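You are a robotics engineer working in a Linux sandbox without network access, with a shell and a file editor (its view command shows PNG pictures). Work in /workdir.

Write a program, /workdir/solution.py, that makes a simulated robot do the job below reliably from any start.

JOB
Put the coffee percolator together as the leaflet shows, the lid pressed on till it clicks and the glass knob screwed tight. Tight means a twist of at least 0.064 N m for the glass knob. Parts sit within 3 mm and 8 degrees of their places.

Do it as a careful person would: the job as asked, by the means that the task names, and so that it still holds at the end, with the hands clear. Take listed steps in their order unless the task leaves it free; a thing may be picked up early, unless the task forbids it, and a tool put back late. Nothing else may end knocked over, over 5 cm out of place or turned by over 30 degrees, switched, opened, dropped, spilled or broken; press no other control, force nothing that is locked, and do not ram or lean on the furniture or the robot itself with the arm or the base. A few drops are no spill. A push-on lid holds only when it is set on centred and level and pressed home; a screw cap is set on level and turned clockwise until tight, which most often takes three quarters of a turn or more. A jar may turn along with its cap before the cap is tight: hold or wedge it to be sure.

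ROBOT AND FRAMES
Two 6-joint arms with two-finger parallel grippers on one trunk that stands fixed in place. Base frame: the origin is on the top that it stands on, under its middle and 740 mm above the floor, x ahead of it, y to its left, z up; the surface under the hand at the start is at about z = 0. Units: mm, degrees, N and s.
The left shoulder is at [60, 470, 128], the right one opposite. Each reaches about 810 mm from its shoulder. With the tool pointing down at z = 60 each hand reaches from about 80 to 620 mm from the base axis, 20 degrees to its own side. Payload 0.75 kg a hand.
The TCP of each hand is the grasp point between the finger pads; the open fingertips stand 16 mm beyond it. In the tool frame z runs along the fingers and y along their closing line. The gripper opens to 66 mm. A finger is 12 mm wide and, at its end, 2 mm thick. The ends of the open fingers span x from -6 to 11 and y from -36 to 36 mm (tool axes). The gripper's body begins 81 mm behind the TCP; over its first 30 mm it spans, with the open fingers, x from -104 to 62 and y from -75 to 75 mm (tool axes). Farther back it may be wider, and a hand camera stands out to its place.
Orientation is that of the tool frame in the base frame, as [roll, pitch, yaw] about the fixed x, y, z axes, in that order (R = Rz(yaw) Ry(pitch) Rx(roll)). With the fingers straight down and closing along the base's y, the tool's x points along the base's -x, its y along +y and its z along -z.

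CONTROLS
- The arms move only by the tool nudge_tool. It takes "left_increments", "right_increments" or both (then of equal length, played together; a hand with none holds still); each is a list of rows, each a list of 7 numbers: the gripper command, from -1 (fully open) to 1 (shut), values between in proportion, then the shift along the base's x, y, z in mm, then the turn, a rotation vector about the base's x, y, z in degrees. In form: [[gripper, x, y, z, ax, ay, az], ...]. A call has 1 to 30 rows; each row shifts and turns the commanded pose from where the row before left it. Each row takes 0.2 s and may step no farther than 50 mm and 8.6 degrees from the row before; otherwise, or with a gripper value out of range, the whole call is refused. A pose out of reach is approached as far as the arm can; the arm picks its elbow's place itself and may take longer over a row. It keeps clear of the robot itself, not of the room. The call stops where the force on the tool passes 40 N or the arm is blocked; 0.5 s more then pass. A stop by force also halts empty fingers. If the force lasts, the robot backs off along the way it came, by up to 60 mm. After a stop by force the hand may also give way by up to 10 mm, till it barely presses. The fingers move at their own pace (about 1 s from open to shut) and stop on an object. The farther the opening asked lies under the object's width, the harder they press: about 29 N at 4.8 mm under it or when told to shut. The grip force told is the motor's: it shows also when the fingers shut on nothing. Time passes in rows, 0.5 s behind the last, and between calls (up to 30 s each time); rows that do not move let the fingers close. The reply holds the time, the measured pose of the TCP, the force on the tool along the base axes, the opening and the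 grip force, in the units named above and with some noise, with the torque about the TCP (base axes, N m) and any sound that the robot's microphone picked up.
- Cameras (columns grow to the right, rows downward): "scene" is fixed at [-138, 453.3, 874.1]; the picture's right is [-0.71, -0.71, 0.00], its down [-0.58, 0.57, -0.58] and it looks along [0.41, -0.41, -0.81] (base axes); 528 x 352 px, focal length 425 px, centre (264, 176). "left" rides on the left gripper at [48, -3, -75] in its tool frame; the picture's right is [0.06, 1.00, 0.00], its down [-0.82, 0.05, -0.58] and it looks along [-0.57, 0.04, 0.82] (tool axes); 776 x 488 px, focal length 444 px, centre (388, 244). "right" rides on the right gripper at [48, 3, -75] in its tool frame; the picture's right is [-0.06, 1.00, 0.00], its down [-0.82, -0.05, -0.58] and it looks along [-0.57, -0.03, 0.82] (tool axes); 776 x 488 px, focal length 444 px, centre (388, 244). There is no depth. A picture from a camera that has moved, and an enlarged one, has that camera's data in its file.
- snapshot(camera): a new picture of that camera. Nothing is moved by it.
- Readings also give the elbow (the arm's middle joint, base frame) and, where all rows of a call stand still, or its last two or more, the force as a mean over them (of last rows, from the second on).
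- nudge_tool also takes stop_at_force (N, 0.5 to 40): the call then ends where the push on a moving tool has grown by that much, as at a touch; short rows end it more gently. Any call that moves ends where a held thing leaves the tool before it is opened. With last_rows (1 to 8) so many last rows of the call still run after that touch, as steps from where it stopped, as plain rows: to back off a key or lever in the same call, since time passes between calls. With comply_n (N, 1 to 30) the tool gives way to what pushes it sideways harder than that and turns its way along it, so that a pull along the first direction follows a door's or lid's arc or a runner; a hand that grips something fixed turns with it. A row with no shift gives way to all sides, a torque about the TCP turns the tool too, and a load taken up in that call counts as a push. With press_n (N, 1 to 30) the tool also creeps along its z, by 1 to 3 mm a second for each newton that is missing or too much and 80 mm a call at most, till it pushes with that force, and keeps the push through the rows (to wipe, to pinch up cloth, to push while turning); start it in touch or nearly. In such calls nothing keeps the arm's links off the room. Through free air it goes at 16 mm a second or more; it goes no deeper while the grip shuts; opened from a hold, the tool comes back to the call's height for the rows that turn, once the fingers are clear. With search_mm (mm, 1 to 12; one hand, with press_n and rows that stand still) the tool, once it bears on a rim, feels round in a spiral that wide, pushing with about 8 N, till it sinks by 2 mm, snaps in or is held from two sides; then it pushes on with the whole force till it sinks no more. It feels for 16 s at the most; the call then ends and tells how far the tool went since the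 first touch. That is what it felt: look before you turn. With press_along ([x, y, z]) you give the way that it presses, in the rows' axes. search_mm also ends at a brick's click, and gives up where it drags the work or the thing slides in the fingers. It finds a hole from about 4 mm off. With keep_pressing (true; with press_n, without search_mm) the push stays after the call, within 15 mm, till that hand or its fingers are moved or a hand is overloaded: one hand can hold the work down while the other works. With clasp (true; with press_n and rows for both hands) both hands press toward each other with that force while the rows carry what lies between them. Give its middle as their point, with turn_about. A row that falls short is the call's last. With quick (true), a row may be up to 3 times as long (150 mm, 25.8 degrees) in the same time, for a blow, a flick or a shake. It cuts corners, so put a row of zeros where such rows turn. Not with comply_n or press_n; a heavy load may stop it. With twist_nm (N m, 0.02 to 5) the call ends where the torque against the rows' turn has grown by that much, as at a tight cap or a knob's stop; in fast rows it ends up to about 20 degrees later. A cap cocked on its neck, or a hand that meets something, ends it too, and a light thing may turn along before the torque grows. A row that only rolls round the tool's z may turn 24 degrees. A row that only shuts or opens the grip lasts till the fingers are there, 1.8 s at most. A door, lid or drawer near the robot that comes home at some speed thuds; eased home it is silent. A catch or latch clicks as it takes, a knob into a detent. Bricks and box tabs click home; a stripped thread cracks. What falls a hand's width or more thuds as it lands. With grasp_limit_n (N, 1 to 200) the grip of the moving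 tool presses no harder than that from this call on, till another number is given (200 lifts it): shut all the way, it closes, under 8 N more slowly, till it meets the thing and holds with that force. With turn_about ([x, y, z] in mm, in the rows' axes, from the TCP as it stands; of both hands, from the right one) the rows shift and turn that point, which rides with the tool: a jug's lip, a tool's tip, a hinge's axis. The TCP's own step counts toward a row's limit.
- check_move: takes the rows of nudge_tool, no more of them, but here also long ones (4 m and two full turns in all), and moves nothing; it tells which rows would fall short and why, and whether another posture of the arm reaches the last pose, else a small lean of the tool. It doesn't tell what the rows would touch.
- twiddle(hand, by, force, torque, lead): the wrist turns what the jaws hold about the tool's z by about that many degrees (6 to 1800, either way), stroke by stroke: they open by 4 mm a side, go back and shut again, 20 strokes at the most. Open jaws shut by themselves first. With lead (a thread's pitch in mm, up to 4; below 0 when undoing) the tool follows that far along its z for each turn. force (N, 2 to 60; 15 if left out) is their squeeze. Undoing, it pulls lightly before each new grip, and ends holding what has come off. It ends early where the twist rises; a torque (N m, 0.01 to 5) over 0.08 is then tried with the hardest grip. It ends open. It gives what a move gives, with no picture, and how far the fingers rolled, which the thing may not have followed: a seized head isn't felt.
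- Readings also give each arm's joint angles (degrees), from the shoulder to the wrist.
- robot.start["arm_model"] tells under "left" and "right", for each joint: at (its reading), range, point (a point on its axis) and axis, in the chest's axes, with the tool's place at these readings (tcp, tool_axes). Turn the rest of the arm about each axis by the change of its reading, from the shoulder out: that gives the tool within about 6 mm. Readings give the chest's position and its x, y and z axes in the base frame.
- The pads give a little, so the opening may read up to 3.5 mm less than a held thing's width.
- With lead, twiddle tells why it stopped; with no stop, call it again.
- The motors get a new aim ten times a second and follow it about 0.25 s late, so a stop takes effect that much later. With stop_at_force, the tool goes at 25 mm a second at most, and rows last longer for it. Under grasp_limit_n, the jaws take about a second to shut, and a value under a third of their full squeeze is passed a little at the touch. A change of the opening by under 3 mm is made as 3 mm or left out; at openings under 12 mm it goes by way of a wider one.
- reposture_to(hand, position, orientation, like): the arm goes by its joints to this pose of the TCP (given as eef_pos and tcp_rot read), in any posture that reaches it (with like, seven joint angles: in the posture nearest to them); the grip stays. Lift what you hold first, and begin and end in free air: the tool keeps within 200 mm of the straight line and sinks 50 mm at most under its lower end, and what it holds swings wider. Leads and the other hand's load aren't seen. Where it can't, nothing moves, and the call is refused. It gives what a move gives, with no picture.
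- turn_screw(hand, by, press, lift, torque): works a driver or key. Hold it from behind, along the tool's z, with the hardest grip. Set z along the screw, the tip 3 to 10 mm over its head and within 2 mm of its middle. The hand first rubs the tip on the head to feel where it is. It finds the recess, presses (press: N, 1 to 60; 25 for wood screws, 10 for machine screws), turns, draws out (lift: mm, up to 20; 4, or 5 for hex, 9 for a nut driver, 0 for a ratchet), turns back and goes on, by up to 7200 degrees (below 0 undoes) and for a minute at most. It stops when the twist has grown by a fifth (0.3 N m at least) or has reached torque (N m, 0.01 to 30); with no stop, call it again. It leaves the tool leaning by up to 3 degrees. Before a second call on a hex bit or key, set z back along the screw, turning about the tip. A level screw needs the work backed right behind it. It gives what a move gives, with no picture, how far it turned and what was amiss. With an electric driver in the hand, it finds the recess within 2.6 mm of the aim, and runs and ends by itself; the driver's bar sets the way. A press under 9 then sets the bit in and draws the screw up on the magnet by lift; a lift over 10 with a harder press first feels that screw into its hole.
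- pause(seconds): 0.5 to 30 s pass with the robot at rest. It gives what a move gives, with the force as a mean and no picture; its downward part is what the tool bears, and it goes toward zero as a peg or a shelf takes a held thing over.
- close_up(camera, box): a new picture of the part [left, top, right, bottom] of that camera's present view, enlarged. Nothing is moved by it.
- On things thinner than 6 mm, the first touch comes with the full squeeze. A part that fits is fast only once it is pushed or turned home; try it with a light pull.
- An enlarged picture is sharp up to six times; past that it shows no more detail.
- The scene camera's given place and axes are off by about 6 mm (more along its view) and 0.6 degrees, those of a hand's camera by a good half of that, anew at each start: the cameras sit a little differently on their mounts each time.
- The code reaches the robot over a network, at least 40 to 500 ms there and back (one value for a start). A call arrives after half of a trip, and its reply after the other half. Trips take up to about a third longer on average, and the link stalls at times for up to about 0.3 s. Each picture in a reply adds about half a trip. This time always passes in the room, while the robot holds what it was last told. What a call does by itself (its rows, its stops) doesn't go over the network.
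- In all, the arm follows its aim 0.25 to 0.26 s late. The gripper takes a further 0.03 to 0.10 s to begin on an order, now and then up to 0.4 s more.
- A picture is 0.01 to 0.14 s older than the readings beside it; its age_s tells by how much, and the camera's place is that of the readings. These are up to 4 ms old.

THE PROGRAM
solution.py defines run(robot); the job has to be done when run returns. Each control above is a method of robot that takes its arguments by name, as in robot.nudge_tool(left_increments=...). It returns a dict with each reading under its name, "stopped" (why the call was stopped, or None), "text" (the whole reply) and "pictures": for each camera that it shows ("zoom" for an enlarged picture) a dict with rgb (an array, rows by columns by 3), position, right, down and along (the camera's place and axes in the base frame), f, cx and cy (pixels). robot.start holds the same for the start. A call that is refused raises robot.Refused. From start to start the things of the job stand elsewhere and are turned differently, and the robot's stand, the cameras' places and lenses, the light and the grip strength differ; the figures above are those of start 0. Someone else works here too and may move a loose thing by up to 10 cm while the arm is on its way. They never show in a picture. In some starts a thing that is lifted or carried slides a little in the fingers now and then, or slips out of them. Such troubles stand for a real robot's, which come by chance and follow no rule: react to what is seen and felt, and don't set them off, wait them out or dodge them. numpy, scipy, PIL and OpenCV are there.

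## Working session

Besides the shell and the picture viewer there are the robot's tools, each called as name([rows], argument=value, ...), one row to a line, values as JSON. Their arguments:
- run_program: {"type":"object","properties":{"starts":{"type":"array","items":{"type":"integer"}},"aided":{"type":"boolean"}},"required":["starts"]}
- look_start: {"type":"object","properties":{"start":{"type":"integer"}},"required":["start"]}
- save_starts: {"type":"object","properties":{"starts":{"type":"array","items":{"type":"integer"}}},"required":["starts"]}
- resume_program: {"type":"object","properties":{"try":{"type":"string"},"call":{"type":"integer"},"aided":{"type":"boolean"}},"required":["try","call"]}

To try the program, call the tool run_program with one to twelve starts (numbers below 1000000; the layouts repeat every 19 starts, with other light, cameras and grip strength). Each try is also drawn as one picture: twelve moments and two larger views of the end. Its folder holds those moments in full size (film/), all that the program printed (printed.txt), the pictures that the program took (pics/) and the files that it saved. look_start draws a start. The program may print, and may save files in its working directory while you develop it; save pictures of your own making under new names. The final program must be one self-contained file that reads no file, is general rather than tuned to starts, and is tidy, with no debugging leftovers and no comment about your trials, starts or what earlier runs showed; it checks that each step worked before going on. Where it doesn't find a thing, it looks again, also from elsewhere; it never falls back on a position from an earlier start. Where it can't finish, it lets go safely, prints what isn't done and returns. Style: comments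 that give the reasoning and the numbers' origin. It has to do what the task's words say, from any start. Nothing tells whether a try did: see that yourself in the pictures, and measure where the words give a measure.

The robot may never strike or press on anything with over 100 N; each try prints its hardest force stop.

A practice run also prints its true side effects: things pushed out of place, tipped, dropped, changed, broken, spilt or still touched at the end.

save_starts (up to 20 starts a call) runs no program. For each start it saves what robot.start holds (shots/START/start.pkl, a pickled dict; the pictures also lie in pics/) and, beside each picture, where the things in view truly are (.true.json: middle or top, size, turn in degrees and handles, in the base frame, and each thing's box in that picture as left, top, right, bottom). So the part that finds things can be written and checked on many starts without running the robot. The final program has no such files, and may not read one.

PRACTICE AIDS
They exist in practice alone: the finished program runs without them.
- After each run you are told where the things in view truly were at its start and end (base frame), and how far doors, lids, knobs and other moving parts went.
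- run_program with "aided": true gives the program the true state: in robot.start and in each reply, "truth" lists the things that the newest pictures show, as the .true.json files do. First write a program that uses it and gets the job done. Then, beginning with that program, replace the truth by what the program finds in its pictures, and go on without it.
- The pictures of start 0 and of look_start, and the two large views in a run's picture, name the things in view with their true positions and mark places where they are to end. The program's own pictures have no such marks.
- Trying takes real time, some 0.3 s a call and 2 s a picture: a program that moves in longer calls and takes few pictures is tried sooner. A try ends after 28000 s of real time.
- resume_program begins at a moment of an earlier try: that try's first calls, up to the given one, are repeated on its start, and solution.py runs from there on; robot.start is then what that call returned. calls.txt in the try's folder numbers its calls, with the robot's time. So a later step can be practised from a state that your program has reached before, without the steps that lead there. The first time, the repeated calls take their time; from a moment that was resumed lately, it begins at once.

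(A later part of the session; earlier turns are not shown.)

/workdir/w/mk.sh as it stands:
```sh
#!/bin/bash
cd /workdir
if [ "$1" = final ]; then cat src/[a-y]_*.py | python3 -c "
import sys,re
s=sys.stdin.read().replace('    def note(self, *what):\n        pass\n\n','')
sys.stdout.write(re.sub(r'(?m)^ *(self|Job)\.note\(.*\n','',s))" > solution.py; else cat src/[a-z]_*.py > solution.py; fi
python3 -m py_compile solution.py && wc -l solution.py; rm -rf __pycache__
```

```bash
cd /workdir && cat src/c_arm.py
```

```text
# ---------------------------------------------------------------------------
# The arms.
# ---------------------------------------------------------------------------

JOINT_AXES = np.eye(3)[[2, 1, 1, 0, 1, 0]]
TOOL_AT_REST = np.array([[0, 0, 1.0], [0, 1, 0], [-1, 0, 0]])
# The joints' ranges, narrowed so that the elbow stays bent and clear of what stands
# behind the shoulder, and the wrist is never straight.
LOWEST = np.array([-170, -62, 35, -85, 10, -172])
HIGHEST = np.array([170, 66, 175, 85, 122, 172])
SHOULDER, WRIST = [1], [3, 4]
# The joints' usual dead bands in degrees; the first two of the wrist have next to none.
BAND = np.array([0.4, 0.6, 0.4, 0.04, 0.04, 0.3])
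# Where parts are held: mid-pad, 6 mm from the fingers' ends (tool frame).
PAD = np.array([2.5, 0, 10.5])

TRAY = 5.0  # height of the trays' floors

Shot = namedtuple("Shot", "raw joints opening")
Fix = namedtuple("Fix", "name joints point axis height weight")


def tool_axes(heading, tilt):
    """The tool pointing down with its camera looking toward the heading, then tilted that way."""
    return turn([0, 0, heading]) @ turn([0, -tilt, 0]) @ np.diag([-1.0, 1, -1])


def camera_axes(raw):
    return np.array([raw["right"], raw["down"], raw["along"]]).T


class Linkage:
    """An arm's geometry, and what lies between its readings and its true pose."""

    # Zero errors of five joints, sag of four (degrees), turn of the camera on its
    # mount (degrees) and height of the shoulder (mm): how large each may be.
    DOUBT = np.array([2, 2, 2.5, 2.5, 2.5, 1, 1, 1, 1, 0.4, 0.4, 0.4, 2])

    def __init__(self, start, side):
        model = start["arm_model"][side]
        points = np.array(model["point"])
        upper = points[3] - points[1]
        self.shoulder = points[1] + np.round(start["chest position"])
        self.upper, self.fore = np.linalg.norm(upper), np.linalg.norm(points[5] - points[3])
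        self.hand = np.linalg.norm(model["tcp"] - points[5])
        # The elbow stands off the upper arm's line by this angle.
        self.crank = 90 - model["at"][1] - np.degrees(np.arcsin(upper[2] / self.upper))
        self.ranges = (np.delete(model["range"], 2, 0) + [2, -2]).T
        self.links = np.zeros((6, 3))
        self.links[1] = turn([0, self.crank, 0]) @ UP * self.upper
        self.links[3, 0], self.links[5, 0] = self.fore, self.hand
        self.errors = np.zeros(len(self.DOUBT))
        self.origin = np.zeros(3)

    def chain(self, joints):
        """The pose that the readings give for these joints, and what a weight at the TCP asks of each."""
        place, axes, hinges = self.shoulder, np.eye(3), []
        for axis, degrees, link in zip(JOINT_AXES, joints - [0, 0, 90, 0, 0, 0], self.links):
            hinges.append((place, axes @ axis))
            axes = axes @ turn(axis * degrees)
            place = place + axes @ link
        levers = [(place - at)[0] * axis[1] - (place - at)[1] * axis[0] for at, axis in hinges]
        return place, axes @ TOOL_AT_REST, np.array(levers)

    def solve(self, place, axes):
        """The joints for a pose as the readings give it, elbow up; out of reach, it falls short."""
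        wrist = place - self.hand * axes[:, 2] - self.shoulder
        # The last 2 mm would take the elbow through the 10 degrees next to straight.
        wrist *= min(1, (self.upper + self.fore - 2) / np.linalg.norm(wrist))
        out, span = flat(wrist), np.linalg.norm(wrist)
        cosine = (self.upper ** 2 + span ** 2 - self.fore ** 2) / (2 * self.upper * span)
        lift = np.arctan2(wrist[2], out) + np.arccos(np.clip(cosine, -1, 1))
        slope = bearing([out - self.upper * np.cos(lift), wrist[2] - self.upper * np.sin(lift)])
        forearm = turn([0, 0, bearing(wrist)]) @ turn([0, -slope, 0])
        rest = Rotation.from_matrix(forearm.T @ axes @ TOOL_AT_REST.T).as_euler("XYX", degrees=True)
        shoulder = 90 - self.crank - np.degrees(lift)
        return np.array([bearing(wrist), shoulder, 90 - shoulder - slope, *rest])

    def droop(self, joints):
        """What each soft joint reads beyond its aim, from the arm's weight: 0.72 degrees per 400 mm of lever."""
        return 0.72 * self.chain(joints)[2] / 400

    def bend(self, joints):
        """What each joint truly has beyond its reading; sag goes with the lever, per 400 mm."""
        return np.r_[0, self.errors[:5]] + np.r_[0, self.errors[5:9], 0] * self.chain(joints)[2] / 400

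    def pose(self, joints):
        place, axes, _ = self.chain(joints + self.bend(joints))
        return place + self.origin + self.errors[12] * UP, axes

    def joints(self, place, axes):
        true = self.solve(place - self.origin - self.errors[12] * UP, axes)
        return true - self.bend(true - self.bend(true))

    def room(self, place, axes):
        """Degrees left to the nearest joint limit; below 0 the pose can't be had."""
        joints = self.joints(place, axes)
        return min((joints - LOWEST).min(), (HIGHEST - joints).min())

    def outward(self, point):
        return bearing(point - self.shoulder)


class Arm:
    """Moves, grip and camera of one arm, in true coordinates as far as they are known."""

    def __init__(self, robot, side, sounds):
        self.robot, self.side, self.sounds = robot, side, sounds
        self.sign = 1 if side == "left" else -1
        self.linkage = Linkage(robot.start, side)
        # Bare table to work on a part that has fallen: ahead of the arm's base, outside the trays.
        self.yard = self.linkage.shoulder * LEVEL + [285, -20 * self.sign, 0]
        self.read(robot.start)
        self.lens = robot.start["pictures"][side]
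        place, axes, _ = self.linkage.chain(self.joints)
        self.mount = axes.T @ (self.lens["position"] - place), axes.T @ camera_axes(self.lens)
        self.mount_shift, self.seen = np.zeros(3), []
        # held: a gripped part's foot and axis in the tool frame; taken: the tool's axes then.
        self.grip, self.held, self.taken = -1.0, None, None
        self.stops = 0
        # A joint comes to rest at its aim plus its droop, short of that by a dead band.  Neither aim
        # nor band is told, so they are learnt move by move (degrees; one Kalman filter a joint).
        self.aim, self.aim_known = self.aim_for(self.joints), True
        self.band = BAND.copy()
        self.spread = np.array([np.diag([0.3 ** 2, (band / 3) ** 2]) for band in self.band])

    def read(self, reply):
        self.reply, self.rested = reply, False
        axes = Rotation.from_euler("xyz", reply[self.side + "_tcp_rot"], degrees=True).as_matrix()
        self.joints = self.linkage.solve(np.array(reply[self.side + "_eef_pos"]), axes)
        self.opening = reply[self.side + "_gripper_width"]
        self.sounds += re.findall("snap|click|pop|crack", "".join(re.findall("heard.*", reply["text"])))

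    @property
    def axes(self):
        return self.linkage.pose(self.joints)[1]

    def where(self, point=PAD):
        """Where a point of the tool frame is."""
        place, axes = self.linkage.pose(self.joints)
        return place + axes @ point

    # -- moving

    def send(self, rows, **options):
        rows = [[float(self.grip), *map(float, row)] for row in rows]
        self.read(self.robot.nudge_tool(**{self.side + "_increments": rows}, **options))
        return self.reply["stopped"]

    def aim_for(self, joints):
        return joints - self.linkage.droop(joints)

    def forget_aim(self):
        """After a stop or a press the robot's aim is somewhere near where the arm is."""
        self.aim, self.aim_known = self.aim_for(self.joints), False

    def follow(self, path, idle=(), **options):
        """Go through the joint positions, leading each joint by its dead band.

        Idle joints are aimed at the middle of theirs, where they stick best."""
        start = before = self.joints
        lead = np.clip(self.aim - self.aim_for(start), -self.band, self.band)
        lead[list(idle)] = 0
        place, axes, _ = self.linkage.chain(self.aim)
        rows = []
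        for joints in np.clip(path, *self.linkage.ranges):
            lead = np.clip(lead + 30 * (joints - before), -self.band, self.band)
            before, self.aim = joints, self.aim_for(joints) + lead
            new_place, new_axes, _ = self.linkage.chain(self.aim)
            row = np.r_[new_place - place, turn_of(new_axes @ axes.T)]
            pieces = 1 + int(max(np.linalg.norm(row[:3]) / 49, np.linalg.norm(row[3:]) / 8.5))
            rows += [row / pieces] * pieces
            place, axes = new_place, new_axes
        for first in range(0, len(rows), 30):
            if self.send(rows[first:first + 30], **options):
                self.forget_aim()
                self.stops += "left the tool" not in self.reply["stopped"]
                raise Trouble(f"the {self.side} arm was stopped: {self.reply['stopped']}")
        if "out of reach" in self.reply["text"]:
            self.forget_aim()
        elif self.aim_known and np.abs(self.joints - before).max() < 8:
            self.learn(self.joints - start, lead / self.band)
        else:
            # After a touch, or a miss that no friction explains, the arm shows where its aim is.
            self.aim, self.aim_known = self.aim_for(self.joints) + lead, True
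            self.spread[:, 0, 0] += 0.25 ** 2

    def learn(self, moved, leads):
        far, shown = np.abs(moved).max(), self.aim_for(self.joints)
        for j, lead in enumerate(leads):
            if lead == 0 and abs(moved[j]) > 0.2:
                lead = np.sign(moved[j])  # An idle joint that slid has stopped at its band's edge.
            # Droop and friction are known only roughly, so doubt grows as the arm travels.
            self.spread[j] += np.diag([(0.003 * far) ** 2 + 0.04 ** 2, (0.002 * far * self.band[j]) ** 2])
            surprise = shown[j] - self.aim[j] + lead * self.band[j]
            # Only a joint that slid, or one that stuck although it was led, tells anything.
            if (abs(moved[j]) > 0.05 or abs(surprise) > 0.25 if j in WRIST else
                    abs(lead) > 0.99 and (moved[j] * lead > 0.12 or surprise * lead < 0)):
                row = np.array([1, -lead])
                # Each move ends some 0.17 degrees off by chance; that is averaged, not chased.
                gain = self.spread[j] @ row / (row @ self.spread[j] @ row + 0.17 ** 2)
                self.aim[j] += gain[0] * surprise
                self.band[j] = np.clip(self.band[j] + gain[1] * surprise, BAND[j] / 2, BAND[j] * 2)
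                self.spread[j] -= np.outer(gain, row @ self.spread[j])

    def go(self, goal, axes=None, point=PAD, pace=25.0, **options):
        """Bring a point of the tool to the goal, at up to "pace" mm a row.

        The way is an arc about the shoulder.  The tool turns the way round that the wrist allows:
        about its own axis, or about the vertical if it holds something, which so stays upright."""
        axes = self.axes if axes is None else axes
        ends, leans, laden = [], [], self.held is not None
        for place, frame in ((self.where(point), self.axes), (goal, axes)):
            heading, outward = bearing(frame[:, 1]) - 90, self.linkage.outward(place)
            roll = self.linkage.joints(place - frame @ point, frame)[5]
            aside = wrap(heading - outward + roll) - roll
            ends.append([flat(place - self.linkage.shoulder), outward, place[2], aside])
            leans.append(turn([0, 0, -outward - aside * laden]) @ frame @ turn([0, 0, aside * (not laden)]))

        def pose_at(share):
            out, outward, height, aside = np.add(ends[0], share * np.subtract(ends[1], ends[0]))
            lean = turn(share * turn_of(leans[1] @ leans[0].T)) @ leans[0]
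            frame = turn([0, 0, outward + aside * laden]) @ lean @ turn([0, 0, -aside * (not laden)])
            place = self.linkage.shoulder * LEVEL + turn([0, 0, outward]) @ [out, 0, height]
            frame = self.leaning(place, frame, point, elbow=27)
            return place - frame @ point, frame

        # Rows are eased in and out, which makes the middle ones half as long again.
        poses = [pose_at(share) for share in np.linspace(0, 1, 9)]
        rows = 1 + int(12 * max(max(np.linalg.norm(a[0] - b[0]) / pace,
                                    np.linalg.norm(turn_of(a[1] @ b[1].T)) / 6)
                                for a, b in zip(poses, poses[1:])))
        legs = 1 + rows // 30
        shares = np.linspace(0, 1, rows // legs + 2)[1:]
        for leg in range(legs):
            self.follow([self.linkage.joints(*pose_at((leg + s * s * (3 - 2 * s)) / legs)) for s in shares],
                        **options)

    def wheel(self, goal, axes):
        """Go straight to the goal with a large turn of the tool, made the way that its joints would."""
        first, start, end = self.where(), self.joints, self.linkage.joints(goal - axes @ PAD, axes)
        shares = np.linspace(0, 1, 6 + int(np.abs(end - start).max() / 3))[1:]
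        frames = [(s, self.linkage.pose(start + s * (end - start))[1]) for s in shares ** 2 * (3 - 2 * shares)]
        self.follow([self.linkage.joints(first + s * (goal - first) - frame @ PAD, frame) for s, frame in frames])

    def leaning(self, goal, axes, point=PAD, elbow=LOWEST[2]):
        """These axes, leant away from the shoulder by as little as brings the goal within reach."""
        hinge = turn([0, 0, self.linkage.outward(goal)]) @ [0, -1, 0]
        for degrees in range(36):
            leant = turn(degrees * hinge) @ axes
            joints = self.linkage.joints(goal - leant @ point, leant)
            if joints[2] >= elbow and joints[4] <= HIGHEST[4]:
                break
        return leant

    def rise(self, height, **options):
        """Go straight up by that much, or as far toward it as the arm reaches."""
        place, axes = self.linkage.pose(self.joints)
        while height > 0 and self.linkage.room(place + height * UP, axes) < -3:
            height -= 5
        if height > 0:
            self.go(self.where() + height * UP, **options)

    def edge(self, goal, point, joints, rows=1, **options):
        """Bring a point of the tool to the goal by these joints alone, the others left stuck."""
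        def place(change):
            tried = self.joints.copy()
            tried[joints] += change
            tcp, axes = self.linkage.pose(tried)
            return tcp + axes @ point

        # Two joints can only set it level-wise.
        counts = LEVEL if len(joints) == 2 else 1
        change = np.zeros(6)
        change[joints] = least_squares(lambda c: (place(c) - goal) * counts, np.zeros(len(joints))).x
        self.follow([self.joints + change * (k + 1) / rows for k in range(rows)],
                    set(range(6)) - set(joints), **options)

    def settle(self, goal, axes, point=PAD, within=0.8, height_within=1.5):
        """Creep up on a pose.  The wrist has far less friction, so it does the last millimetres."""
        for _ in range(6):
            miss = goal - self.where(point)
            if flat(miss) > 3.5 or abs(miss[2]) > 12 or np.linalg.norm(turn_of(axes @ self.axes.T)) > 1.5:
                self.go(goal, axes, point, pace=10)
            elif abs(miss[2]) > height_within:
                self.edge(goal, point, SHOULDER + WRIST, 2)
            elif flat(miss) > within:
                self.edge(goal, point, WRIST)
            else:
                break

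    def press(self, force, roll=0.0):
        """Push down, rolling the tool clockwise; returns the twist that is read against that.

        The tool gives way sideways: soft joints would else turn the push into a shove."""
        count = max(2, int(roll / 6)) if roll else 7
        row = [0, 0, 0, *self.linkage.chain(self.joints)[1][:, 2] * roll / count]
        self.send([row] * count, press_n=force, press_along=[0, 0, -1], comply_n=2,
                  **({"twist_nm": 0.3} if roll else {}))
        self.forget_aim()
        return self.reply[self.side + "_torque"][2]

    def open(self, width):
        self.grip, self.held = max(1 - width / 33, -1), None
        self.send([[0] * 6])

    def shut(self):
        self.grip = 1
        self.send([[0] * 6])

    # -- looking

    def camera(self, joints):
        """The camera's true place and axes; its mount turns about the pads, which fix its place."""
        place, axes = self.linkage.pose(joints)
        twist = turn(self.linkage.errors[9:12])
        return place + axes @ (PAD + twist @ (self.mount[0] + self.mount_shift - PAD)), axes @ twist @ self.mount[1]

    def shoot(self, centre=None, radius=None):
        """A new picture, enlarged to a ball about the centre if one is given."""
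        size = np.array([776, 488])
        if not self.rested:
            # The joints creep on for a moment after a move.
            self.read(self.robot.pause(seconds=0.6))
            self.rested = True
        if centre is None:
            raw = self.robot.snapshot(camera=self.side)["pictures"][self.side]
        else:
            whole = Picture(self.lens, *self.camera(self.joints))
            half = size / 2 * np.clip(radius * whole.scale(centre) / (size[1] / 2), 1 / 6, 1)
            middle = np.clip(whole.project(centre), half, size - half)
            box = [float(v) for v in (*(middle - half), *(middle + half))]
            raw = self.robot.close_up(camera=self.side, box=box)["pictures"]["zoom"]
        return Shot(raw, self.joints, self.opening)

    def view(self, shot):
        picture = Picture(shot.raw, *self.camera(shot.joints))
        self.mask(picture, shot.joints, shot.opening)
        return picture

    def mask(self, picture, joints, opening):
        place, axes = self.linkage.pose(joints)
        for corners in on_fingers(FINGER, opening) + on_fingers(FINGER_MOUNT, opening):
            picture.hide(place + corners @ axes.T)

    def look(self, centre=None, radius=None):
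        return self.view(self.shoot(centre, radius))

    def find_fingers(self, shots):
        """Correct the camera's place on its mount, which is some mm off, by where the fingers show."""
        found = sorted((finger_shift(Picture(shot.raw, *self.mount), shot.opening) for shot in shots),
                       key=lambda result: -result[1])
        self.mount_shift = -np.median([shift for shift, _ in found[:3]], axis=0)

    def remember(self, name, shot, sighting):
        """Keep a sighting of a part at rest, in the camera's own frame, to calibrate on."""
        place, axes = self.camera(shot.joints)
        ring_height = SHAPES[name][0].z
        self.seen.append(Fix(name, shot.joints, axes.T @ (sighting.foot + ring_height * sighting.axis - place),
                             axes.T @ sighting.axis, ring_height + (0 if name == "pot" else TRAY),
                             sighting.match * sighting.seen ** 2))

    def calibrate(self):
        """Find the linkage's errors: a part stands upright, at a known height, and in one place."""
        def misses(errors, fixes):
            self.linkage.errors = errors
            rows = []
            for fix in fixes:
                place, axes = self.camera(fix.joints)
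                rows.append([*(place + axes @ fix.point - fix.height * UP), *np.degrees(axes @ fix.axis)[:2] / 0.6])
            rows, names = np.array(rows), np.array([fix.name for fix in fixes])
            weights = np.array([fix.weight for fix in fixes])
            for name in set(names):
                rows[names == name, :2] -= np.average(rows[names == name, :2], 0, weights[names == name])
            return rows * weights[:, None]

        def solve(fixes):
            return least_squares(lambda e: np.r_[misses(e, fixes).ravel(), e / self.linkage.DOUBT],
                                 self.linkage.errors, loss="soft_l1", max_nfev=30).x

        # The worst sighting is left out while it misses by over 4 mm: a mistake, or a thing moved.
        fixes = list(self.seen)
        while True:
            if len(fixes) < 3:
                raise Trouble(f"the {self.side} camera sees too few parts")
            sizes = np.linalg.norm(misses(solve(fixes), fixes), axis=1)
            if sizes.max() < 4:
                return sizes
            del fixes[sizes.argmax()]
```

```bash
cd /workdir && sed -n 1,380p src/d_job.py
```

```text
# ---------------------------------------------------------------------------
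# The job.
# ---------------------------------------------------------------------------

RIM = 135.0  # height of the pot
TIP = 140.0  # height of the stem's tip once it stands in the pot
ALOFT = 220 * UP  # where the hand can lean any way, and a held stem still clears the table

# radius, height: the part's size.  hold, width: how high over its foot it is gripped,
# and how wide it is there.  tilt: the tool's, leaning away from the shoulder for reach
# with the camera on the upper side, from where it looks down on the part.
# entry: the height of its foot at which it meets what it goes on or into.
# release: the height at which it is let go; the fingers fit 30 mm into the pot, and
# what is threaded on the stem slides the rest.  seat: the height at which it ends.
Part = namedtuple("Part", "radius height hold width tilt entry release seat")
PARTS = {
    "stem": Part(25, 135, 116, 8, -20, 10, 5.5, 5),
    "spring": Part(7.5, 16, 10, 15, None, TIP, 102, 55),
    "basket": Part(44, 42, 33, 14, None, TIP, 78, 71),
    "filter": Part(38.5, 16, 11, 22, -24, 112, 101, 74),
    "spreader": Part(47, 19, 15.3, 18, None, TIP, 112, 109.5),
    "lid": Part(58, 32, 25, 36, -16, RIM, 129, 127.5),
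    "knob": Part(18, 32, 18.5, 32, 0, 159, 157, 153.3),
}
PITCH = 3.0  # of the knob's thread
WOUND = 160  # the camera's turn from looking outward at which the wrist can roll furthest clockwise
LARGE = ["pot", "lid", "spreader", "basket", "filter"]
SURE = 1.2  # a vote (the matches cubed, summed) that takes two good pictures at least
RADIUS = {"pot": 55, **{name: part.radius for name, part in PARTS.items()}}

# Survey poses of the left arm (mirrored for the right): x, y, how far the camera is turned
# from looking outward, tilt.  They cover its half of the table and work every wrist joint.
SURVEY = [(115, 235, 75, -12), (230, 260, 55, -15), (240, 200, 160, -20), (50, 320, 15, -15),
          (210, 320, -50, -15), (200, 200, -135, -25), (170, 100, -5, -10), (270, 100, -20, -10)]
# Views of the pot's mouth: degrees off the vertical toward the shoulder, distance, the tool's
# tilt, and the camera's turns to choose from.  The second is from above, the last from afar.
SIDEWAYS, ABOVE, AFAR = (35, 210, 0, [-15, 15]), (12, 180, -33, [-165, 165]), (55, 300, 18, [0])

# The outside of the gripper's body, as the task gives it, and of the wrist behind it.
BODY = np.array([[x, y, z] for x in (-104, -50, 0, 62) for y in (-75, 0, 75) for z in (-81, -111)]
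                + [[x, y, -200] for x in (-45, 45) for y in (-45, 45)])


def ring(centre, radius, axis=UP):
    u, v = across(axis, np.array([1.0, 0, 0]))
    around = np.linspace(0, 2 * np.pi, 24, endpoint=False)[:, None]
    return centre + radius * (np.cos(around) * u + np.sin(around) * v)


def pad_for(name):
    """The knob has to sit on the axis that the wrist rolls about."""
    return PAD * [name != "knob", 1, 1]


def opening_for(name):
    return PARTS[name].width + (14 if name == "spring" else 26)


def good(sighting, match=0.6):
    return sighting.match >= match and sighting.seen >= 0.15


def upright(name, sighting):
    """The sighting stood on end about its main circle, which is what is measured best."""
    return sighting._replace(foot=sighting.foot + SHAPES[name][0].z * (sighting.axis - UP), axis=UP)


class Job:
    def __init__(self, robot):
        self.robot = robot
        self.sounds = []
        self.arms = [Arm(robot, side, self.sounds) for side in ("left", "right")]
        self.lying = {}          # where the parts stand that are not in yet
        self.pot = None          # the middle of the pot's foot
        self.front = None        # how far ahead the farthest part stood
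        self.homes = {}          # where parts were last taken, left or lost
        self.missed = []         # places where a close look didn't find the part in hand
        self.at_first = {}       # each arm's survey pictures
        self.tip = np.zeros(3)   # the stem's tip off the pot's axis
        self.on_pot = set()      # the parts that have been put in or on
        self.drag = [0.1]        # the twists read while the knob turned
        self.tight = False

    def other(self, arm):
        return self.arms[arm is self.arms[0]]

    # -- finding things

    def take_station(self, arm, station):
        x, y, aside, tilt = station
        place = np.array([x, y * arm.sign, 240.0])
        arm.go(place, tool_axes(arm.linkage.outward(place) + aside * arm.sign, tilt), pace=35)

    def tour(self, arm):
        shots = []
        for station in SURVEY:
            self.take_station(arm, station)
            shots.append(arm.shoot())
        return shots

    @staticmethod
    def sweep(picture, name, heights, count, lean):
        """Search the stretch of table that a picture shows."""
        along = picture.axes[:, 2]
        middle = picture.position + along * (heights[0] + SHAPES[name][0].z - picture.position[2]) / along[2]
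        return search(picture, name, middle * LEVEL, 220, heights, count, lean)

    def learn_arm(self, arm, shots):
        """Calibrate the arm on the large parts; until then they seem up to 25 mm and 6 degrees off."""
        arm.find_fingers(shots)
        for shot in shots:
            picture, kept = arm.view(shot), {}
            found = [(name, sighting) for name in LARGE
                     for sighting in self.sweep(picture, name, range(-20, 31, 10), 2, 5)]
            for name, sighting in sorted(found, key=lambda pair: -pair[1].match):
                # One thing in the picture is one part: the one that it matches best.
                ray = unit(sighting.foot + SHAPES[name][0].z * sighting.axis - picture.position)
                if good(sighting, 0.72) and name not in kept and all(angle(ray, r) > 6 for r in kept.values()):
                    kept[name] = ray
                    arm.remember(name, shot, sighting)
        arm.calibrate()
        pots = self.votes("pot", [(arm, shots)], range(-15, 16, 10), 3)
        if not pots:
            raise Trouble("the pot is not to be seen")
        # It is at the pot that the arm has to be most exact.
        for view in (ABOVE, SIDEWAYS, AFAR):
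            self.watch(arm, pots[0].foot * LEVEL + RIM * UP, view)
            shots.append(arm.shoot(pots[0].foot * LEVEL + RIM * UP, 85))
            for sighting in search(arm.view(shots[-1]), "pot", pots[0].foot * LEVEL, 30, range(-15, 16, 6), 2, 3)[:1]:
                if good(sighting):
                    arm.remember("pot", shots[-1], sighting)
        arm.calibrate()
        self.take_station(arm, SURVEY[0])
        return self.votes("pot", [(arm, shots[-3:])], [0])[0].foot

    def votes(self, name, tours, heights, lean=0.5):
        """The places where a part shows, the one that most pictures agree on first."""
        taken = {key: s.foot for key, s in self.lying.items() if key not in self.on_pot}
        taken = {"pot": self.pot, **taken} if heights == [TRAY] else {}
        found = [upright(name, s) for arm, shots in tours for shot in shots
                 for s in self.sweep(arm.view(shot), name, heights, 2 if name in LARGE else 5, lean)]
        found = [s for s in found if good(s, 0.5) and min(heights) - 7 < s.foot[2] < max(heights) + 7
                 and all(key == name or flat(s.foot - foot) > RADIUS[key] for key, foot in taken.items())]
        places = []
        while found:
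            groups = [[t for t in found if flat(t.foot - s.foot) < 8] for s in found]
            group = max(groups, key=lambda members: sum(t.match ** 3 for t in members))
            places.append(Sighting(np.median([t.foot for t in group], axis=0), UP,
                                   sum(t.match ** 3 for t in group), len(group)))
            found = [s for s in found if flat(s.foot - places[-1].foot) > 15]
        return places

    def survey(self):
        self.take_station(self.arms[1], SURVEY[0])
        tours, pots = [], []
        for arm in self.arms:
            shots = self.tour(arm)
            tours.append((arm, list(shots)))
            self.at_first[arm.side] = list(shots)
            pots.append(self.learn_arm(arm, shots))
        # Both arms are to mean the same place by the same numbers, at least near the pot.
        self.pot = (pots[0] + pots[1]) / 2 * LEVEL
        for arm, pot in zip(self.arms, pots):
            arm.linkage.origin += (self.pot - pot) * LEVEL
        self.front = self.pot[0]
        for name in sorted(PARTS, key=lambda key: -RADIUS[key]):
            place = self.find(name, tours)
            if place.match > 0:
                self.lying[name] = place
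            if place.match > SURE:
                self.front = max(self.front, place.foot[0])

    def misses(self, place):
        return sum(flat(place - missed) < 10 for missed in self.missed)

    def find(self, name, tours):
        """Where a part most likely stands, with a match of 0 if it doesn't show.

        A place counts less for each miss there, and a faint one not at all if it may be on the leaflet."""
        places = [s._replace(match=s.match * 0.3 ** self.misses(s.foot))
                  for s in self.votes(name, tours, [TRAY]) if s.match > SURE or s.foot[0] < self.front + 40]
        return max(places, key=lambda s: s.match, default=Sighting(None, UP, 0, 0))

    def outside(self):
        """The shape that the pot shows from above, and the height of that shape's foot."""
        return ("lid", PARTS["lid"].seat) if "lid" in self.on_pot else ("pot", 0.0)

    def look_round(self, arm):
        """New pictures of the arm's half of the table; the pot's place is brought up to date."""
        shots = [arm.shoot()] + self.tour(arm)
        self.watch(arm, self.pot + RIM * UP, AFAR)
        shots.append(arm.shoot())
        self.take_station(arm, SURVEY[0])
        shape, height = self.outside()
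        pots = [s for s in self.votes(shape, [(arm, shots)], [height]) if s.match > SURE / 2]
        if pots:
            self.pot = pots[0].foot * LEVEL
        return shots

    def look_closely(self, arm, name, spot):
        """Enlarged pictures of a spot from 280 mm, from up to three sides."""
        shots = []
        for aside in (-100, 0, 100):
            axes = tool_axes(arm.linkage.outward(spot) + aside, -15)
            goal = spot + axes @ (PAD - arm.mount[0] - 280 * arm.mount[1][:, 2])
            axes = arm.leaning(goal, axes)
            if self.worth(arm, axes, [goal], PAD, 66, name) > -20:
                arm.go(goal, axes)
                shots.append(arm.shoot(spot, 50 + PARTS[name].height / 3))
        return shots

    def refind(self, arm, name):
        """A part is not where it was: look with this camera, then the other, then whether it has fallen."""
        tours = []
        for each in (arm, self.other(arm)):
            tours.append((each, self.look_round(each)))
            place = self.find(name, tours)
            if place.match > SURE:
                break
        else:
            if name in FALLS and name in self.homes:
                place = self.find(name, tours + [(arm, self.rescue(arm, name, tours[0][1]))])
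        if place.match == 0:
            raise Trouble(f"the {name} is not to be found")
        self.lying[name] = place._replace(foot=place.foot * LEVEL) if flat(place.foot - arm.yard) < 20 else place

    # -- choosing poses

    def clearance(self, arm, place, axes, opening, but=None):
        """The least gap between the hand at this pose and what stands about, in mm."""
        fingers = np.concatenate(on_fingers(FINGER[:5], opening) + on_fingers(FINGER[:2], 0))
        points = place + np.r_[BODY, fingers] @ axes.T
        # Each as an upright cylinder: the arm's base, the camera's pole, the parts.
        things = [(arm.linkage.shoulder, 75, 190), (arm.linkage.shoulder, 130, 70), (np.zeros(3), 45, 400)]
        things += [(thing.foot, RADIUS[name], thing.foot[2] + PARTS[name].height)
                   for name, thing in self.lying.items() if name != but and name not in self.on_pot]
        # Handle and spout reach 101 mm from the pot's axis, whichever way they point.
        things += [(self.pot, 101, RIM), (self.pot, 58, 160)]
        gaps = [np.maximum(np.hypot(*(points - centre)[:, :2].T) - radius, points[:, 2] - top).min()
                for centre, radius, top in things]
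        # The leaflet stands at least 70 mm behind the parts, within 360 mm of the middle, and leans
        # back by one in two.  Beyond the table's ends there may be taller furniture.
        x, y, z = points.T
        return min(*gaps, np.maximum(self.front + 70 + 0.5 * z - x, np.abs(y) - 360).min(), 570 - np.abs(y).max())

    def worth(self, arm, axes, places, point, opening, but):
        """How well the tool, so turned, reaches all the places and keeps clear; below -500 not at all."""
        tcps = [place - axes @ point for place in places]
        # The trays' rims stand under 15 mm high.
        room = min(*(arm.linkage.room(tcp, axes) for tcp in tcps), (tcps[0] + BODY @ axes.T)[:, 2].min() - 15)
        gap = min(self.clearance(arm, tcp, axes, opening, but) for tcp in tcps)
        return (min(gap, 30) + 0.5 * min(room, 12) + (room < 0 or gap < -60) * (10 * min(room, 0) - 1000)
                - 0.05 * abs(arm.linkage.joints(tcps[0], axes)[3]))

    @staticmethod
    def watch(arm, target, view):
        slant, distance, tilt, asides = view
        outward = arm.linkage.outward(target)
        eye = target + turn([0, 0, outward]) @ turn([0, -slant, 0]) @ UP * distance
        axes = tool_axes(outward + min(asides, key=lambda aside: abs(aside + arm.joints[5])), tilt)
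        goal = eye + axes @ (PAD - arm.mount[0])
        arm.go(goal, arm.leaning(goal, axes))

    # -- single steps

    def sight(self, arm, name, guess, reach, rise=2.0, lean=0.5, match=0.55):
        """Measure a part in an enlarged picture; None if it is not within reach of the guess."""
        part = PARTS[name]
        picture = arm.look(guess.foot + part.height / 2 * guess.axis,
                           max(part.radius, 0.35 * part.height) + reach + 4)
        if name == "spring":
            rise, lean = 0.1, 0.1
        found = [fit(picture, SHAPES[name], guess.foot, guess.axis, min(4.0, 0.3 * part.radius), lean, rise)]
        found += search(picture, name, guess.foot, reach, [0], 2, lean, guess.axis)
        best = max(found, key=lambda s: s.match * min(s.seen, 0.3))
        return best if good(best, match) else None

    def sight_pot(self, arm):
        """Look at the pot from above and bring its place and that of the stem's tip up to date.

        Returns the middle of its foot as this camera has it from there."""
        shape, height = self.outside()
        for radius, half in ((68, 10), (200, 130), (68, 10), (200, 130), (68, 10)):
            if half == 10:
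                self.watch(arm, self.pot + (RIM + height / 5) * UP, ABOVE)
            picture = arm.look(self.pot + RIM * UP, radius)
            found = search(picture, shape, self.pot + height * UP, half, [-3, 3], 2, 1.0)
            if found and good(found[0], 0.55):
                foot = upright(shape, found[0]).foot - height * UP
                self.pot = foot * LEVEL
                if half == 10:
                    tip = self.sight_tip(picture, foot + TIP * UP, 8)
                    if tip is not None and "knob" not in self.on_pot:
                        self.tip = (tip - foot) * LEVEL
                    self.note("pot", foot, "tip", None if tip is None else tip - foot)
                    return foot
            elif half > 10:
                self.look_round(arm)
        raise Trouble("the pot is not to be seen")

    def measure(self, arm, name, thing, reach):
        """Measure a part that is about to be taken."""
        seen = self.sight(arm, name, thing, reach, 3.0, 5.0 if name == "knob" else 0.7)
        if seen is None:
            self.missed.append(thing.foot)
            raise Trouble(f"the {name} is not where it was")
        return seen

    @staticmethod
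    def shut_on(arm, name, goal, pad, within):
        """Shut the fingers if the pad has got to the goal, and check that they have the part."""
        miss = np.linalg.norm(goal - arm.where(pad))
        Job.note(None, "shut", name, goal - arm.where(pad))
        if miss > within:
            raise Trouble(f"the hand stays {miss:.0f} mm off the {name}")
        arm.shut()
        # The pads give, so the opening reads up to 3.5 mm under the part's width.
        if not -4.5 < arm.opening - PARTS[name].width < 3:
            raise Trouble(f"the grip on the {name} is {arm.opening} mm wide")

    def grasp(self, arm, name, thing, axes):
        """Come down on a part in two stages, measuring it at each, and shut the fingers on it."""
        part, pad = PARTS[name], pad_for(name)
        above = thing.foot + part.hold * thing.axis + (part.height - part.hold + 25) * UP
        arm.go(above, arm.leaning(above, axes, pad), pad, pace=12)
        thing = self.measure(arm, name, thing, 6)
        arm.open(opening_for(name))
        arm.go(thing.foot + part.hold * thing.axis, axes, pad, pace=12)
        arm.settle(thing.foot + part.hold * thing.axis, axes, pad, 1.5)
        thing = self.measure(arm, name, thing, 4)
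        arm.settle(thing.foot + part.hold * thing.axis, axes, pad, 0.9, 0.9)
        place, axes = arm.linkage.pose(arm.joints)
        self.shut_on(arm, name, thing.foot + part.hold * thing.axis, pad, 3.5)
        arm.held, arm.taken = ((axes.T @ (thing.foot - place)) * [1, 0, 1], axes.T @ thing.axis), axes
        return thing

    def pick(self, arm, name, tried):
        """Take a part off the table, with the hand turned otherwise than in the tries before."""
        part, thing, pad = PARTS[name], self.lying[name], pad_for(name)
        high = max(160 - part.hold, 65) * UP
        eye = arm.mount[0] + arm.mount_shift - PAD
        tilt = -bearing([-eye[2], eye[0]]) if part.tilt is None else part.tilt

        def hover_over(thing, floor=None):
            grip = thing.foot + part.hold * thing.axis
            options = [turn(swing(UP, thing.axis)) @ tool_axes(arm.linkage.outward(grip) + aside, tilt)
                       for aside in range(-165, 166, 15)]
            worths = [self.worth(arm, axes, [grip, grip + high], pad, opening_for(name), name)
                      - 15 * any(abs(axes[:, 1] @ old[:, 1]) > 0.8 for old in tried)
                      - (0.6 * clutter(floor, thing.foot, axes[:, 1]) if floor else 0)
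                      + 5 * (axes[:, 1] @ arm.axes[:, 1] > 0.99) for axes in options]
            if max(worths) < -500:
                raise Trouble(f"the {name} is out of reach")
            self.note("heading", np.argmax(worths) * 15 - 165, max(worths))
            arm.go(grip + high, options[np.argmax(worths)], pad)
            return options[np.argmax(worths)]

        arm.open(66)
        hover_over(thing)
        # Only from here can it be told how the part leans.
        thing = self.lying[name] = self.measure(arm, name, thing, 15)
        # Only beside the spring do the fingers come down to the tray itself.
        axes = hover_over(thing, arm.look(thing.foot, 26) if name == "spring" else None)
        self.homes[name] = thing.foot
        tried.append(axes)
        self.lying[name] = self.grasp(arm, name, thing, axes)
        arm.rise(high[2])

    @staticmethod
    def holding(arm):
        foot, axis = arm.held
        return Sighting(arm.where(foot), arm.axes @ axis, 0, 0)

    def check_hold(self, arm, name):
        """Measure how the part sits in the fingers, where it may have slid."""
        seen = self.holding(arm)
        if name == "stem":
            # The camera looks along the stem, so only the size of its tip shows how far it has slid.
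```

```bash
cd /workdir && sed -n 380,720p src/d_job.py; cat src/a_head.py
```

```text
            # The camera looks along the stem, so only the size of its tip shows how far it has slid.
            top = seen.foot + PARTS[name].height * seen.axis
            picture = Picture(arm.shoot(top, 12).raw, *arm.camera(arm.joints))
            tip = fit(picture, SHAPES["tip"], top, seen.axis, 2.5, 0.1, 12)
            if good(tip):
                seen = seen._replace(foot=seen.foot + (tip.foot - top) @ seen.axis * seen.axis)
        # Deep in the pot the stem's foot can't be told from the ring that it goes into.
        if seen.foot[2] > 60:
            seen = (self.sight(arm, name, seen, 5, 0.5 if name == "stem" else 2.0, 2.0, 0.5)
                    or self.sight(arm, name, seen, 12, 8.0, 12.0, 0.4))
        if seen is None:
            raise Trouble(f"the {name} is not seen in the hand")
        place, axes = arm.linkage.pose(arm.joints)
        arm.held = axes.T @ (seen.foot - place), axes.T @ seen.axis

    def note(self, *what):
        pass

    @staticmethod
    def sight_tip(picture, guess, reach):
        """Where the tip of the standing stem is; None if it is not within reach of the guess."""
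        found = [fit(picture, SHAPES["tip"], place, UP, 1.2, 0.1, 0.1)
                 for place in [guess] + candidates(picture, SHAPES["tip"], guess, UP, reach, [0], 3)]
        best = max(found, key=lambda s: s.match * s.seen)
        # In the lid's shadow it is faint; less will do if it is just where it is expected.
        return best.foot if good(best, 0.4 if flat(best.foot - guess) < 4 else 0.5) else None

    def locate(self, arm, name, line):
        """The foot of the line that the held part has to go down, as its own camera has it."""
        held = self.holding(arm)
        if name in ("stem", "knob"):
            under, height = ("pot", 0) if name == "stem" else ("lid", PARTS["lid"].seat)
            picture = arm.look(line + RIM * UP, 70)
            for edge in SHAPES[name]:
                picture.hide(ring(held.foot + edge.z * held.axis, edge.r + 1.5, held.axis))
            seen = fit(picture, SHAPES[under], line + height * UP, UP, 6, 0.3, 3)
            if good(seen):
                return upright(under, seen).foot - height * UP
        else:
            aside = self.tip * (name == "lid")
            picture = arm.look(line + aside + TIP * UP, 16)
            tip = self.sight_tip(picture, line + aside + TIP * UP, 7)
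            if tip is not None:
                return tip - aside - TIP * UP
        raise Trouble(f"the place for the {name} is not where it was")

    def carry(self, arm, name, goal):
        """Bring the held part over the goal, upright; returns the tool's axes for that."""
        foot, axis = arm.held
        # Stand the part upright, then choose how to turn it about the vertical.
        level = turn(swing(arm.axes @ axis, UP)) @ arm.axes
        options = [turn([0, 0, arm.linkage.outward(goal) + aside - bearing(level[:, 1]) + 90]) @ level
                   for aside in ([WOUND] if name == "knob" else [-165, 165])]
        axes = min(options, key=lambda a: abs(arm.linkage.joints(goal - a @ foot, a)[5] - arm.joints[5]))
        here = arm.where(foot) * LEVEL + goal[2] * UP
        back = turn([0, 0, arm.linkage.outward(here) - arm.linkage.outward(goal)])
        arm.go(here, arm.leaning(here, back @ axes, foot), foot)
        arm.go(goal, arm.leaning(goal, axes, foot), foot)
        return axes

    def hover(self, arm, name, line, axes, height, within):
        """Hold the part upright at this height on the line, which is measured anew."""
        for _ in range(4):
            axes = turn(swing(axes @ arm.held[1], UP)) @ axes
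            goal = line + height * UP
            arm.settle(goal, arm.leaning(goal, axes, arm.held[0]), arm.held[0], within, 2)
            self.check_hold(arm, name)
            line = self.locate(arm, name, line)
            self.note(name, "line", line, arm.where(arm.held[0]) - line - height * UP)
            if flat(arm.where(arm.held[0]) - line) < within + 1 and angle(self.holding(arm).axis, UP) < 1.5:
                break
        return line, axes

    def put(self, arm, name):
        part = PARTS[name]
        threaded = name not in ("stem", "lid", "knob")
        line = self.pot + self.tip * threaded
        over = max(part.entry, TIP) + 12
        axes = self.carry(arm, name, line + (over + 8) * UP)
        depth = max(part.entry - 9, part.release)
        for attempt in range(5):
            # The stem's foot can only be measured above the pot, so it comes out after each miss.
            if attempt == 0 or name == "stem":
                line, axes = self.hover(arm, name, line, axes, over, 2)
            line, axes = self.hover(arm, name, line, axes, part.entry + 6, 0.8)
            arm.edge(line + depth * UP, arm.held[0], SHOULDER + WRIST, 6)
            self.note(name, "entered", arm.where(arm.held[0]) - line - depth * UP, arm.reply[arm.side + "_wrist_force"])
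            # A part that has caught on an edge stays high, or is pushed back in the fingers.
            self.check_hold(arm, name)
            if name == "knob":
                line = self.locate(arm, name, line)
            miss = arm.where(arm.held[0]) - line - depth * UP
            self.note(name, "miss", miss)
            if miss[2] < 4 and (name != "knob" or flat(miss) < 0.9):
                break
        else:
            raise Trouble(f"the {name} doesn't go in")
        if threaded:
            # The stem has 3 mm of play in its well, and goes with the part: leave it in the middle.
            goal = line - self.tip + part.release * UP
            arm.go(goal, axes, arm.held[0], pace=5, stop_at_force=18)
            self.note(name, "down", arm.where(arm.held[0]) - goal, arm.reply[arm.side + "_wrist_force"])
            arm.settle(goal, axes, arm.held[0], 1.0, 3)
        self.on_pot.add(name)
        self.fasten(arm, name, arm.where(arm.held[0])[2] - line[2])

    def clicked(self):
        """The lid snaps as it goes home, and pops if it comes off again."""
        return [sound for sound in ["pop"] + self.sounds if sound != "crack"][-1] != "pop"

    def fasten(self, arm, name, height):
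        """Press the lid home or screw the knob down from this height, and let go of the part."""
        if name in ("lid", "knob"):
            # A lid takes up to about 25 N; no more is used than it needs.
            for force in (10, 16, 22, 30):
                if not self.clicked():
                    arm.press(force)
                    self.note("pressed", force, arm.where(arm.held[0]), arm.reply[arm.side + "_wrist_force"])
            if name == "knob":
                self.tight = self.screw(arm, (height - PARTS[name].seat) / PITCH * 360)
            # Without this the hand would fall by the joints' give as it opens.
            arm.press(1)
        arm.open(PARTS[name].width + 9)
        arm.rise(max(175 - arm.where()[2], 35), pace=12)
        arm.open(66)

    def screw(self, arm, left):
        """One stroke of the wrist toward the thread's end, so many degrees off; True if it is met.

        Pressing wedges the pot on the table, so that it takes over 0.3 N m to turn it along."""
        force = 12 if left > 20 else 20
        foot, axis = arm.held
        # A knob that has shifted in the fingers is only started, and then gripped anew.
        end = 165 if flat(foot + PARTS["knob"].hold * axis) < 1.5 and flat(axis) < 0.05 else arm.joints[5] + 60
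        arm.press(force)
        left = max(left, 0)
        while left > -25 and arm.joints[5] < min(end, 165) - 4:
            before = arm.joints[5]
            twist = arm.press(force, min(30 if left > 70 else 5, end - before))
            left -= max(arm.joints[5] - before, 3)
            self.note("rolled", round(left), twist, arm.reply[arm.side + "_torque"], arm.where(foot))
            # The wrist's own friction scatters by 0.05 N m, so 0.064 is sure only well above that.
            # After the robot's own stop at 0.3 N m the hand eases off, and the reading with it.
            if twist > np.median(self.drag) + 0.19 or "torque" in (arm.reply["stopped"] or ""):
                return True
            self.drag.append(twist)
        return False

    def inspect(self, arm, name):
        """Look from above whether the part is seated and fast; a loose lid or knob is worked on."""
        part = PARTS[name]
        seat = self.sight_pot(arm) + part.seat * UP
        seen = self.sight(arm, name, Sighting(seat, UP, 0, 0), 5, 5.0, 2.0, 0.45)
        self.note(name, "seated", seen and (seen.foot - seat, angle(seen.axis, UP), seen.match), self.sounds, self.tight)
        if seen is None or angle(seen.axis, UP) > 6 or seen.foot[2] - seat[2] > (6 if name == "knob" else 4):
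            self.on_pot.discard(name)
            raise Trouble(f"the {name} is not in its seat")
        high = seen.foot[2] - seat[2]
        if name not in ("lid", "knob") or self.clicked() and (name == "lid" or self.tight and high < 0.7):
            return True
        arm.open(66)
        self.grasp(arm, name, upright(name, seen), tool_axes(arm.linkage.outward(seat) + WOUND, part.tilt))
        self.fasten(arm, name, part.seat + high)
        return False

    # -- when something goes wrong

    def plan_overturn(self, arm, name, fall, thing):
        """Where and how to grip a fallen part across its axis, and to leave it on end in the arm's yard.

        For that the tool has to lean far toward the part's head.  Where there is no room for it,
        the part is left on its side instead, to be taken anew."""
        def best(place, hand, headings, tilt, cants=(0,)):
            options = [(cant, turn([0, 0, heading]) @ turn([0, tilt, 0]) @ turn([0, 0, cant]) @ hand)
                       for heading in headings for cant in cants]
            worths = [self.worth(arm, axes, [place, place * LEVEL + ALOFT], PAD, opening_for(name), name)
                      - abs(cant) / 4 - 16 * self.misses(place) for cant, axes in options]
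            return max(worths), (place, options[np.argmax(worths)][1])

        # On its side the stem is to point ahead, to fit the yard.  The others point to where the hand
        # has room, or as a last resort the other way.  Each heading has a most that it can be worth.
        plans, side = [], FALLS[name][0]
        lays = [(0, 6)] if name == "stem" else [(-135 * arm.sign, 6), (45 * arm.sign, -10)]
        # Raked over 45 degrees toward the stem's foot, the fingers would meet its collar.
        for hold, roll, rake in product(fall.holds, (0, 180), range(-45, 61, 5)):
            hand = tool_axes(0, 90 - rake) @ turn([0, 0, roll])
            grip = thing.foot + (hold - fall.holds[0]) * thing.axis
            # The fingers' ends are to stay above the table, or the tray that there may be.
            grip[2] = max(grip[2], 10 if flat(grip - arm.yard) < 60 else 13.5)
            first, take = best(grip, hand, bearing(thing.axis) + np.arange(0, 360, fall.alike),
                               angle(thing.axis, UP), (-20, 0, 20) if name == "stem" and grip[2] > 13 else (0,))
            # Left 2.5 mm short of upright and as much too high, it rights itself.
            second, leave = best(arm.yard + (hold + 2.5) * UP, hand, range(0, 360, 15), 150 / hold)
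            plans.append((0.9 * min(first, second) + 0.1 * max(first, second), take, leave))
            for heading, most in lays:
                laid = turn([0, 0, heading]) @ turn([0, -side.slope, 0]) @ [1, 0, 0]
                goal = arm.yard + (hold - side.holds[0] * LEVEL) * laid + (side.height + 2) * UP
                second, leave = best(goal, hand, [heading], angle(laid, UP))
                plans.append((0.9 * min(first, second, most) + 0.1 * min(first, second), take, leave))
        worth, take, leave = max(plans, key=lambda plan: plan[0])
        self.note("overturn", worth, take[0], -take[1][:, 2], leave[0], -leave[1][:, 2], take[1][2, 0], leave[1][2, 0])
        if worth < -15:
            raise Trouble(f"there is no way to stand the {name} up")
        return take, leave

    def overturn(self, arm, name, take, leave):
        """Grip a part at the first place and axes, turn it well above the table, and leave it at the second."""
        def come_down(place, axes):
            arm.wheel(place * LEVEL + ALOFT, axes)
            arm.go(place + 30 * UP, axes, pace=15)
            arm.settle(place + 30 * UP, axes, PAD, 2, 3)
            arm.go(place + 5 * UP, axes, pace=6)
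            arm.settle(place, axes, PAD, 1.5)
            self.note("at", arm.where() - place, arm.joints)

        self.missed.append(take[0])
        arm.open(opening_for(name))
        come_down(*take)
        self.shut_on(arm, name, take[0], PAD, 5)
        self.missed.clear()
        arm.rise(ALOFT[2] - arm.where()[2], pace=15)
        come_down(*leave)
        arm.open(opening_for(name))
        arm.rise(ALOFT[2] - arm.where()[2], pace=15)
        arm.open(66)
        arm.wheel(leave[0] * LEVEL + ALOFT, tool_axes(arm.linkage.outward(leave[0]), -10))

    def rescue(self, arm, name, shots):
        """Look for a part lying where nothing lay at first, and stand it up; returns close pictures of it."""
        now, then = ([arm.view(shot) for shot in group] for group in (shots, self.at_first[arm.side]))
        home = self.homes[name]
        for picture in then:
            picture.hide(np.r_[ring(home, RADIUS[name] + 4), ring(home + 20 * UP, RADIUS[name] + 4)])
        # Rims and drawings can score as high as the part, but that seldom gets far from where it fell.
        spots = [(s.match * np.exp(-flat(s.foot - fall.holds[0] * s.axis - home) / 400), s.foot)
                 for fall in FALLS[name] for s in search_fallen(now, then, fall, home, 190)]
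        for _ in range(5):
            spot = max(spots, key=lambda pair: pair[0] * 0.6 ** self.misses(pair[1]))[1]
            shots = self.look_closely(arm, name, spot)
            if shots and self.find(name, [(arm, shots)]).match > SURE / 2:
                break
            fallen = measure_fallen([arm.view(shot) for shot in shots], name, spot)
            self.note("fallen", spot, fallen and (fallen[1].foot, bearing(fallen[1].axis), angle(fallen[1].axis, UP), fallen[1].match))
            if fallen is None:
                self.missed.append(spot)
                continue
            print(f"The {name} has fallen over.")
            self.overturn(arm, name, *self.plan_overturn(arm, name, *fallen))
            self.homes[name], spots = arm.yard, [(1, arm.yard + 15 * UP)]
        self.take_station(arm, SURVEY[0])
        return shots

    def set_down(self, arm, name):
        """Put the held part back as it stood."""
        (foot, axis), thing = arm.held, self.lying[name]
        axes = turn(swing(arm.taken @ axis, thing.axis)) @ arm.taken
        above = thing.foot * LEVEL + max(arm.where(foot)[2], 70) * UP
        arm.go(above, arm.leaning(above, axes, foot), foot)
        arm.go(thing.foot + 15 * UP, axes, foot, pace=15)
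        arm.settle(thing.foot + 15 * UP, axes, foot, 2, 3)
        arm.edge(thing.foot, foot, SHOULDER + WRIST, 6)
        arm.open(opening_for(name))
        arm.rise(200 - arm.where()[2], pace=15)

    def get_clear(self, arm, name):
        """Draw the hand straight up; an empty one is opened."""
        if arm.held is not None and arm.opening < PARTS[name].width - 4.5:
            # Lost over the pot, the part may well have slid down into its place.
            if flat(arm.where(arm.held[0]) - self.pot) < 20:
                self.on_pot.add(name)
            arm.held = None
        if arm.held is None and arm.grip > 0:
            self.homes[name] = arm.where() * LEVEL + TRAY * UP
        if arm.held is None or name in self.on_pot:
            arm.open(max(arm.opening, PARTS[name].width + 9))
        arm.rise(200 - arm.where()[2] if arm.held is None else 175 - arm.where(arm.held[0])[2], pace=12)

    def recover(self, arm, name):
        """Get clear, and look anew for whatever may have moved."""
        self.get_clear(arm, name)
        if arm.held is not None:
            # What is held blinds the hand's camera, so it makes way for the other one.
            foot, place = arm.held[0], np.array([220.0, 260 * arm.sign, 175])
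            back = turn([0, 0, arm.linkage.outward(place) - arm.linkage.outward(arm.where(foot))])
            arm.go(place, back @ arm.axes, foot)
            self.sight_pot(self.other(arm))
            self.take_station(self.other(arm), SURVEY[0])
            return
        arm.open(66)
        if name not in self.on_pot:
            self.refind(arm, name)

    def step(self, name):
        """Fit one part, in up to twelve goes."""
        arm, tried, self.missed = self.arms[0], [], []
        upset, failures = name not in self.lying, 0
        for _ in range(12):
            try:
                if upset:
                    self.recover(arm, name)
                    if arm.held is not None and failures > 1:
                        self.set_down(arm, name)
                    upset = False
                if name not in self.on_pot:
                    if arm.held is None:
                        arm, failures = self.arms[int(self.lying[name].foot[1] < self.pot[1])], 0
                        self.pick(arm, name, tried)
                    self.put(arm, name)
                if self.inspect(arm, name):
                    self.take_station(arm, SURVEY[0])
                    return
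            except Trouble as trouble:
                print(f"With the {name}: {trouble}.")
                upset, failures = True, failures + 1
                if sum(each.stops for each in self.arms) > 4:
                    raise Trouble("the arms keep meeting something that is not seen")
        raise Trouble(f"the {name} could not be fitted")

    def let_go(self, name):
        """Leave off: a held part goes back to where it was taken, and the hands draw up."""
        for arm in self.arms:
            try:
                self.get_clear(arm, name)
                if arm.held is not None:
                    self.set_down(arm, name)
            except (Trouble, self.robot.Refused) as trouble:
                print(f"The {arm.side} hand could not get clear: {trouble}.")


def run(robot):
    job, left = Job(robot), list(PARTS)
    try:
        job.survey()
        while left:
            job.step(left[0])
            del left[0]
    except (Trouble, robot.Refused) as trouble:
        job.let_go(left[0])
        print(f"Not done, since {trouble}.  Still to be fitted: {', '.join(left)}.")
    else:
        print("The percolator is put together, the lid clicked home and the knob tight.")
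"""Put the percolator together in the leaflet's order: stem, spring, basket, filter, spreader, lid, knob.

The arms' readings are millimetres and degrees off, more than the parts allow.  So each arm
first surveys its half of the table and calibrates its linkage on what it sees.  From then
on a part and its place are measured with the camera of the hand that holds it, where the
errors that remain cancel.  The lid is pressed till it is heard to click, and the knob turned
till the twist has risen well past 0.064 N m.  Each step is checked from above; what has
been moved, has slipped or has fallen over is looked for and taken anew.

Units are mm, degrees and N; places are in the base frame unless said otherwise.
"""

import re
from collections import namedtuple
from functools import cache
from itertools import product

import cv2
import numpy as np
from scipy.ndimage import gaussian_filter1d, maximum_filter
from scipy.optimize import least_squares
from scipy.spatial.transform import Rotation

UP = np.array([0.0, 0.0, 1.0])
LEVEL = np.array([1.0, 1.0, 0.0])


class Trouble(Exception):
    """A step has not worked."""


def unit(v):
    return np.asarray(v, float) / np.linalg.norm(v)


def turn(vector):
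    """Rotation matrix of a rotation vector in degrees."""
    return cv2.Rodrigues(np.radians(np.asarray(vector, float)))[0]


def turn_of(matrix):
    """Rotation vector in degrees of a rotation matrix."""
    return np.degrees(Rotation.from_matrix(matrix).as_rotvec())


def swing(a, b):
    """Shortest rotation vector in degrees that takes the unit vector a to b."""
    normal = np.cross(a, b)
    size = np.linalg.norm(normal)
    return normal / max(size, 1e-9) * np.degrees(np.arctan2(size, a @ b))


def angle(a, b):
    return np.degrees(np.arctan2(np.linalg.norm(np.cross(a, b)), a @ b))


def flat(v):
    """Length of a vector's level part."""
    return np.hypot(v[0], v[1])


def bearing(v):
    return np.degrees(np.arctan2(v[1], v[0]))


def wrap(degrees):
    return (degrees + 180) % 360 - 180
```

```bash
cd /workdir && w/mk.sh final && awk 'length>120' solution.py && cp -r src src_v11 && cp solution.py w/final_057.py && grep -n "note\|truth" solution.py | head
```

```text
1517 solution.py
```

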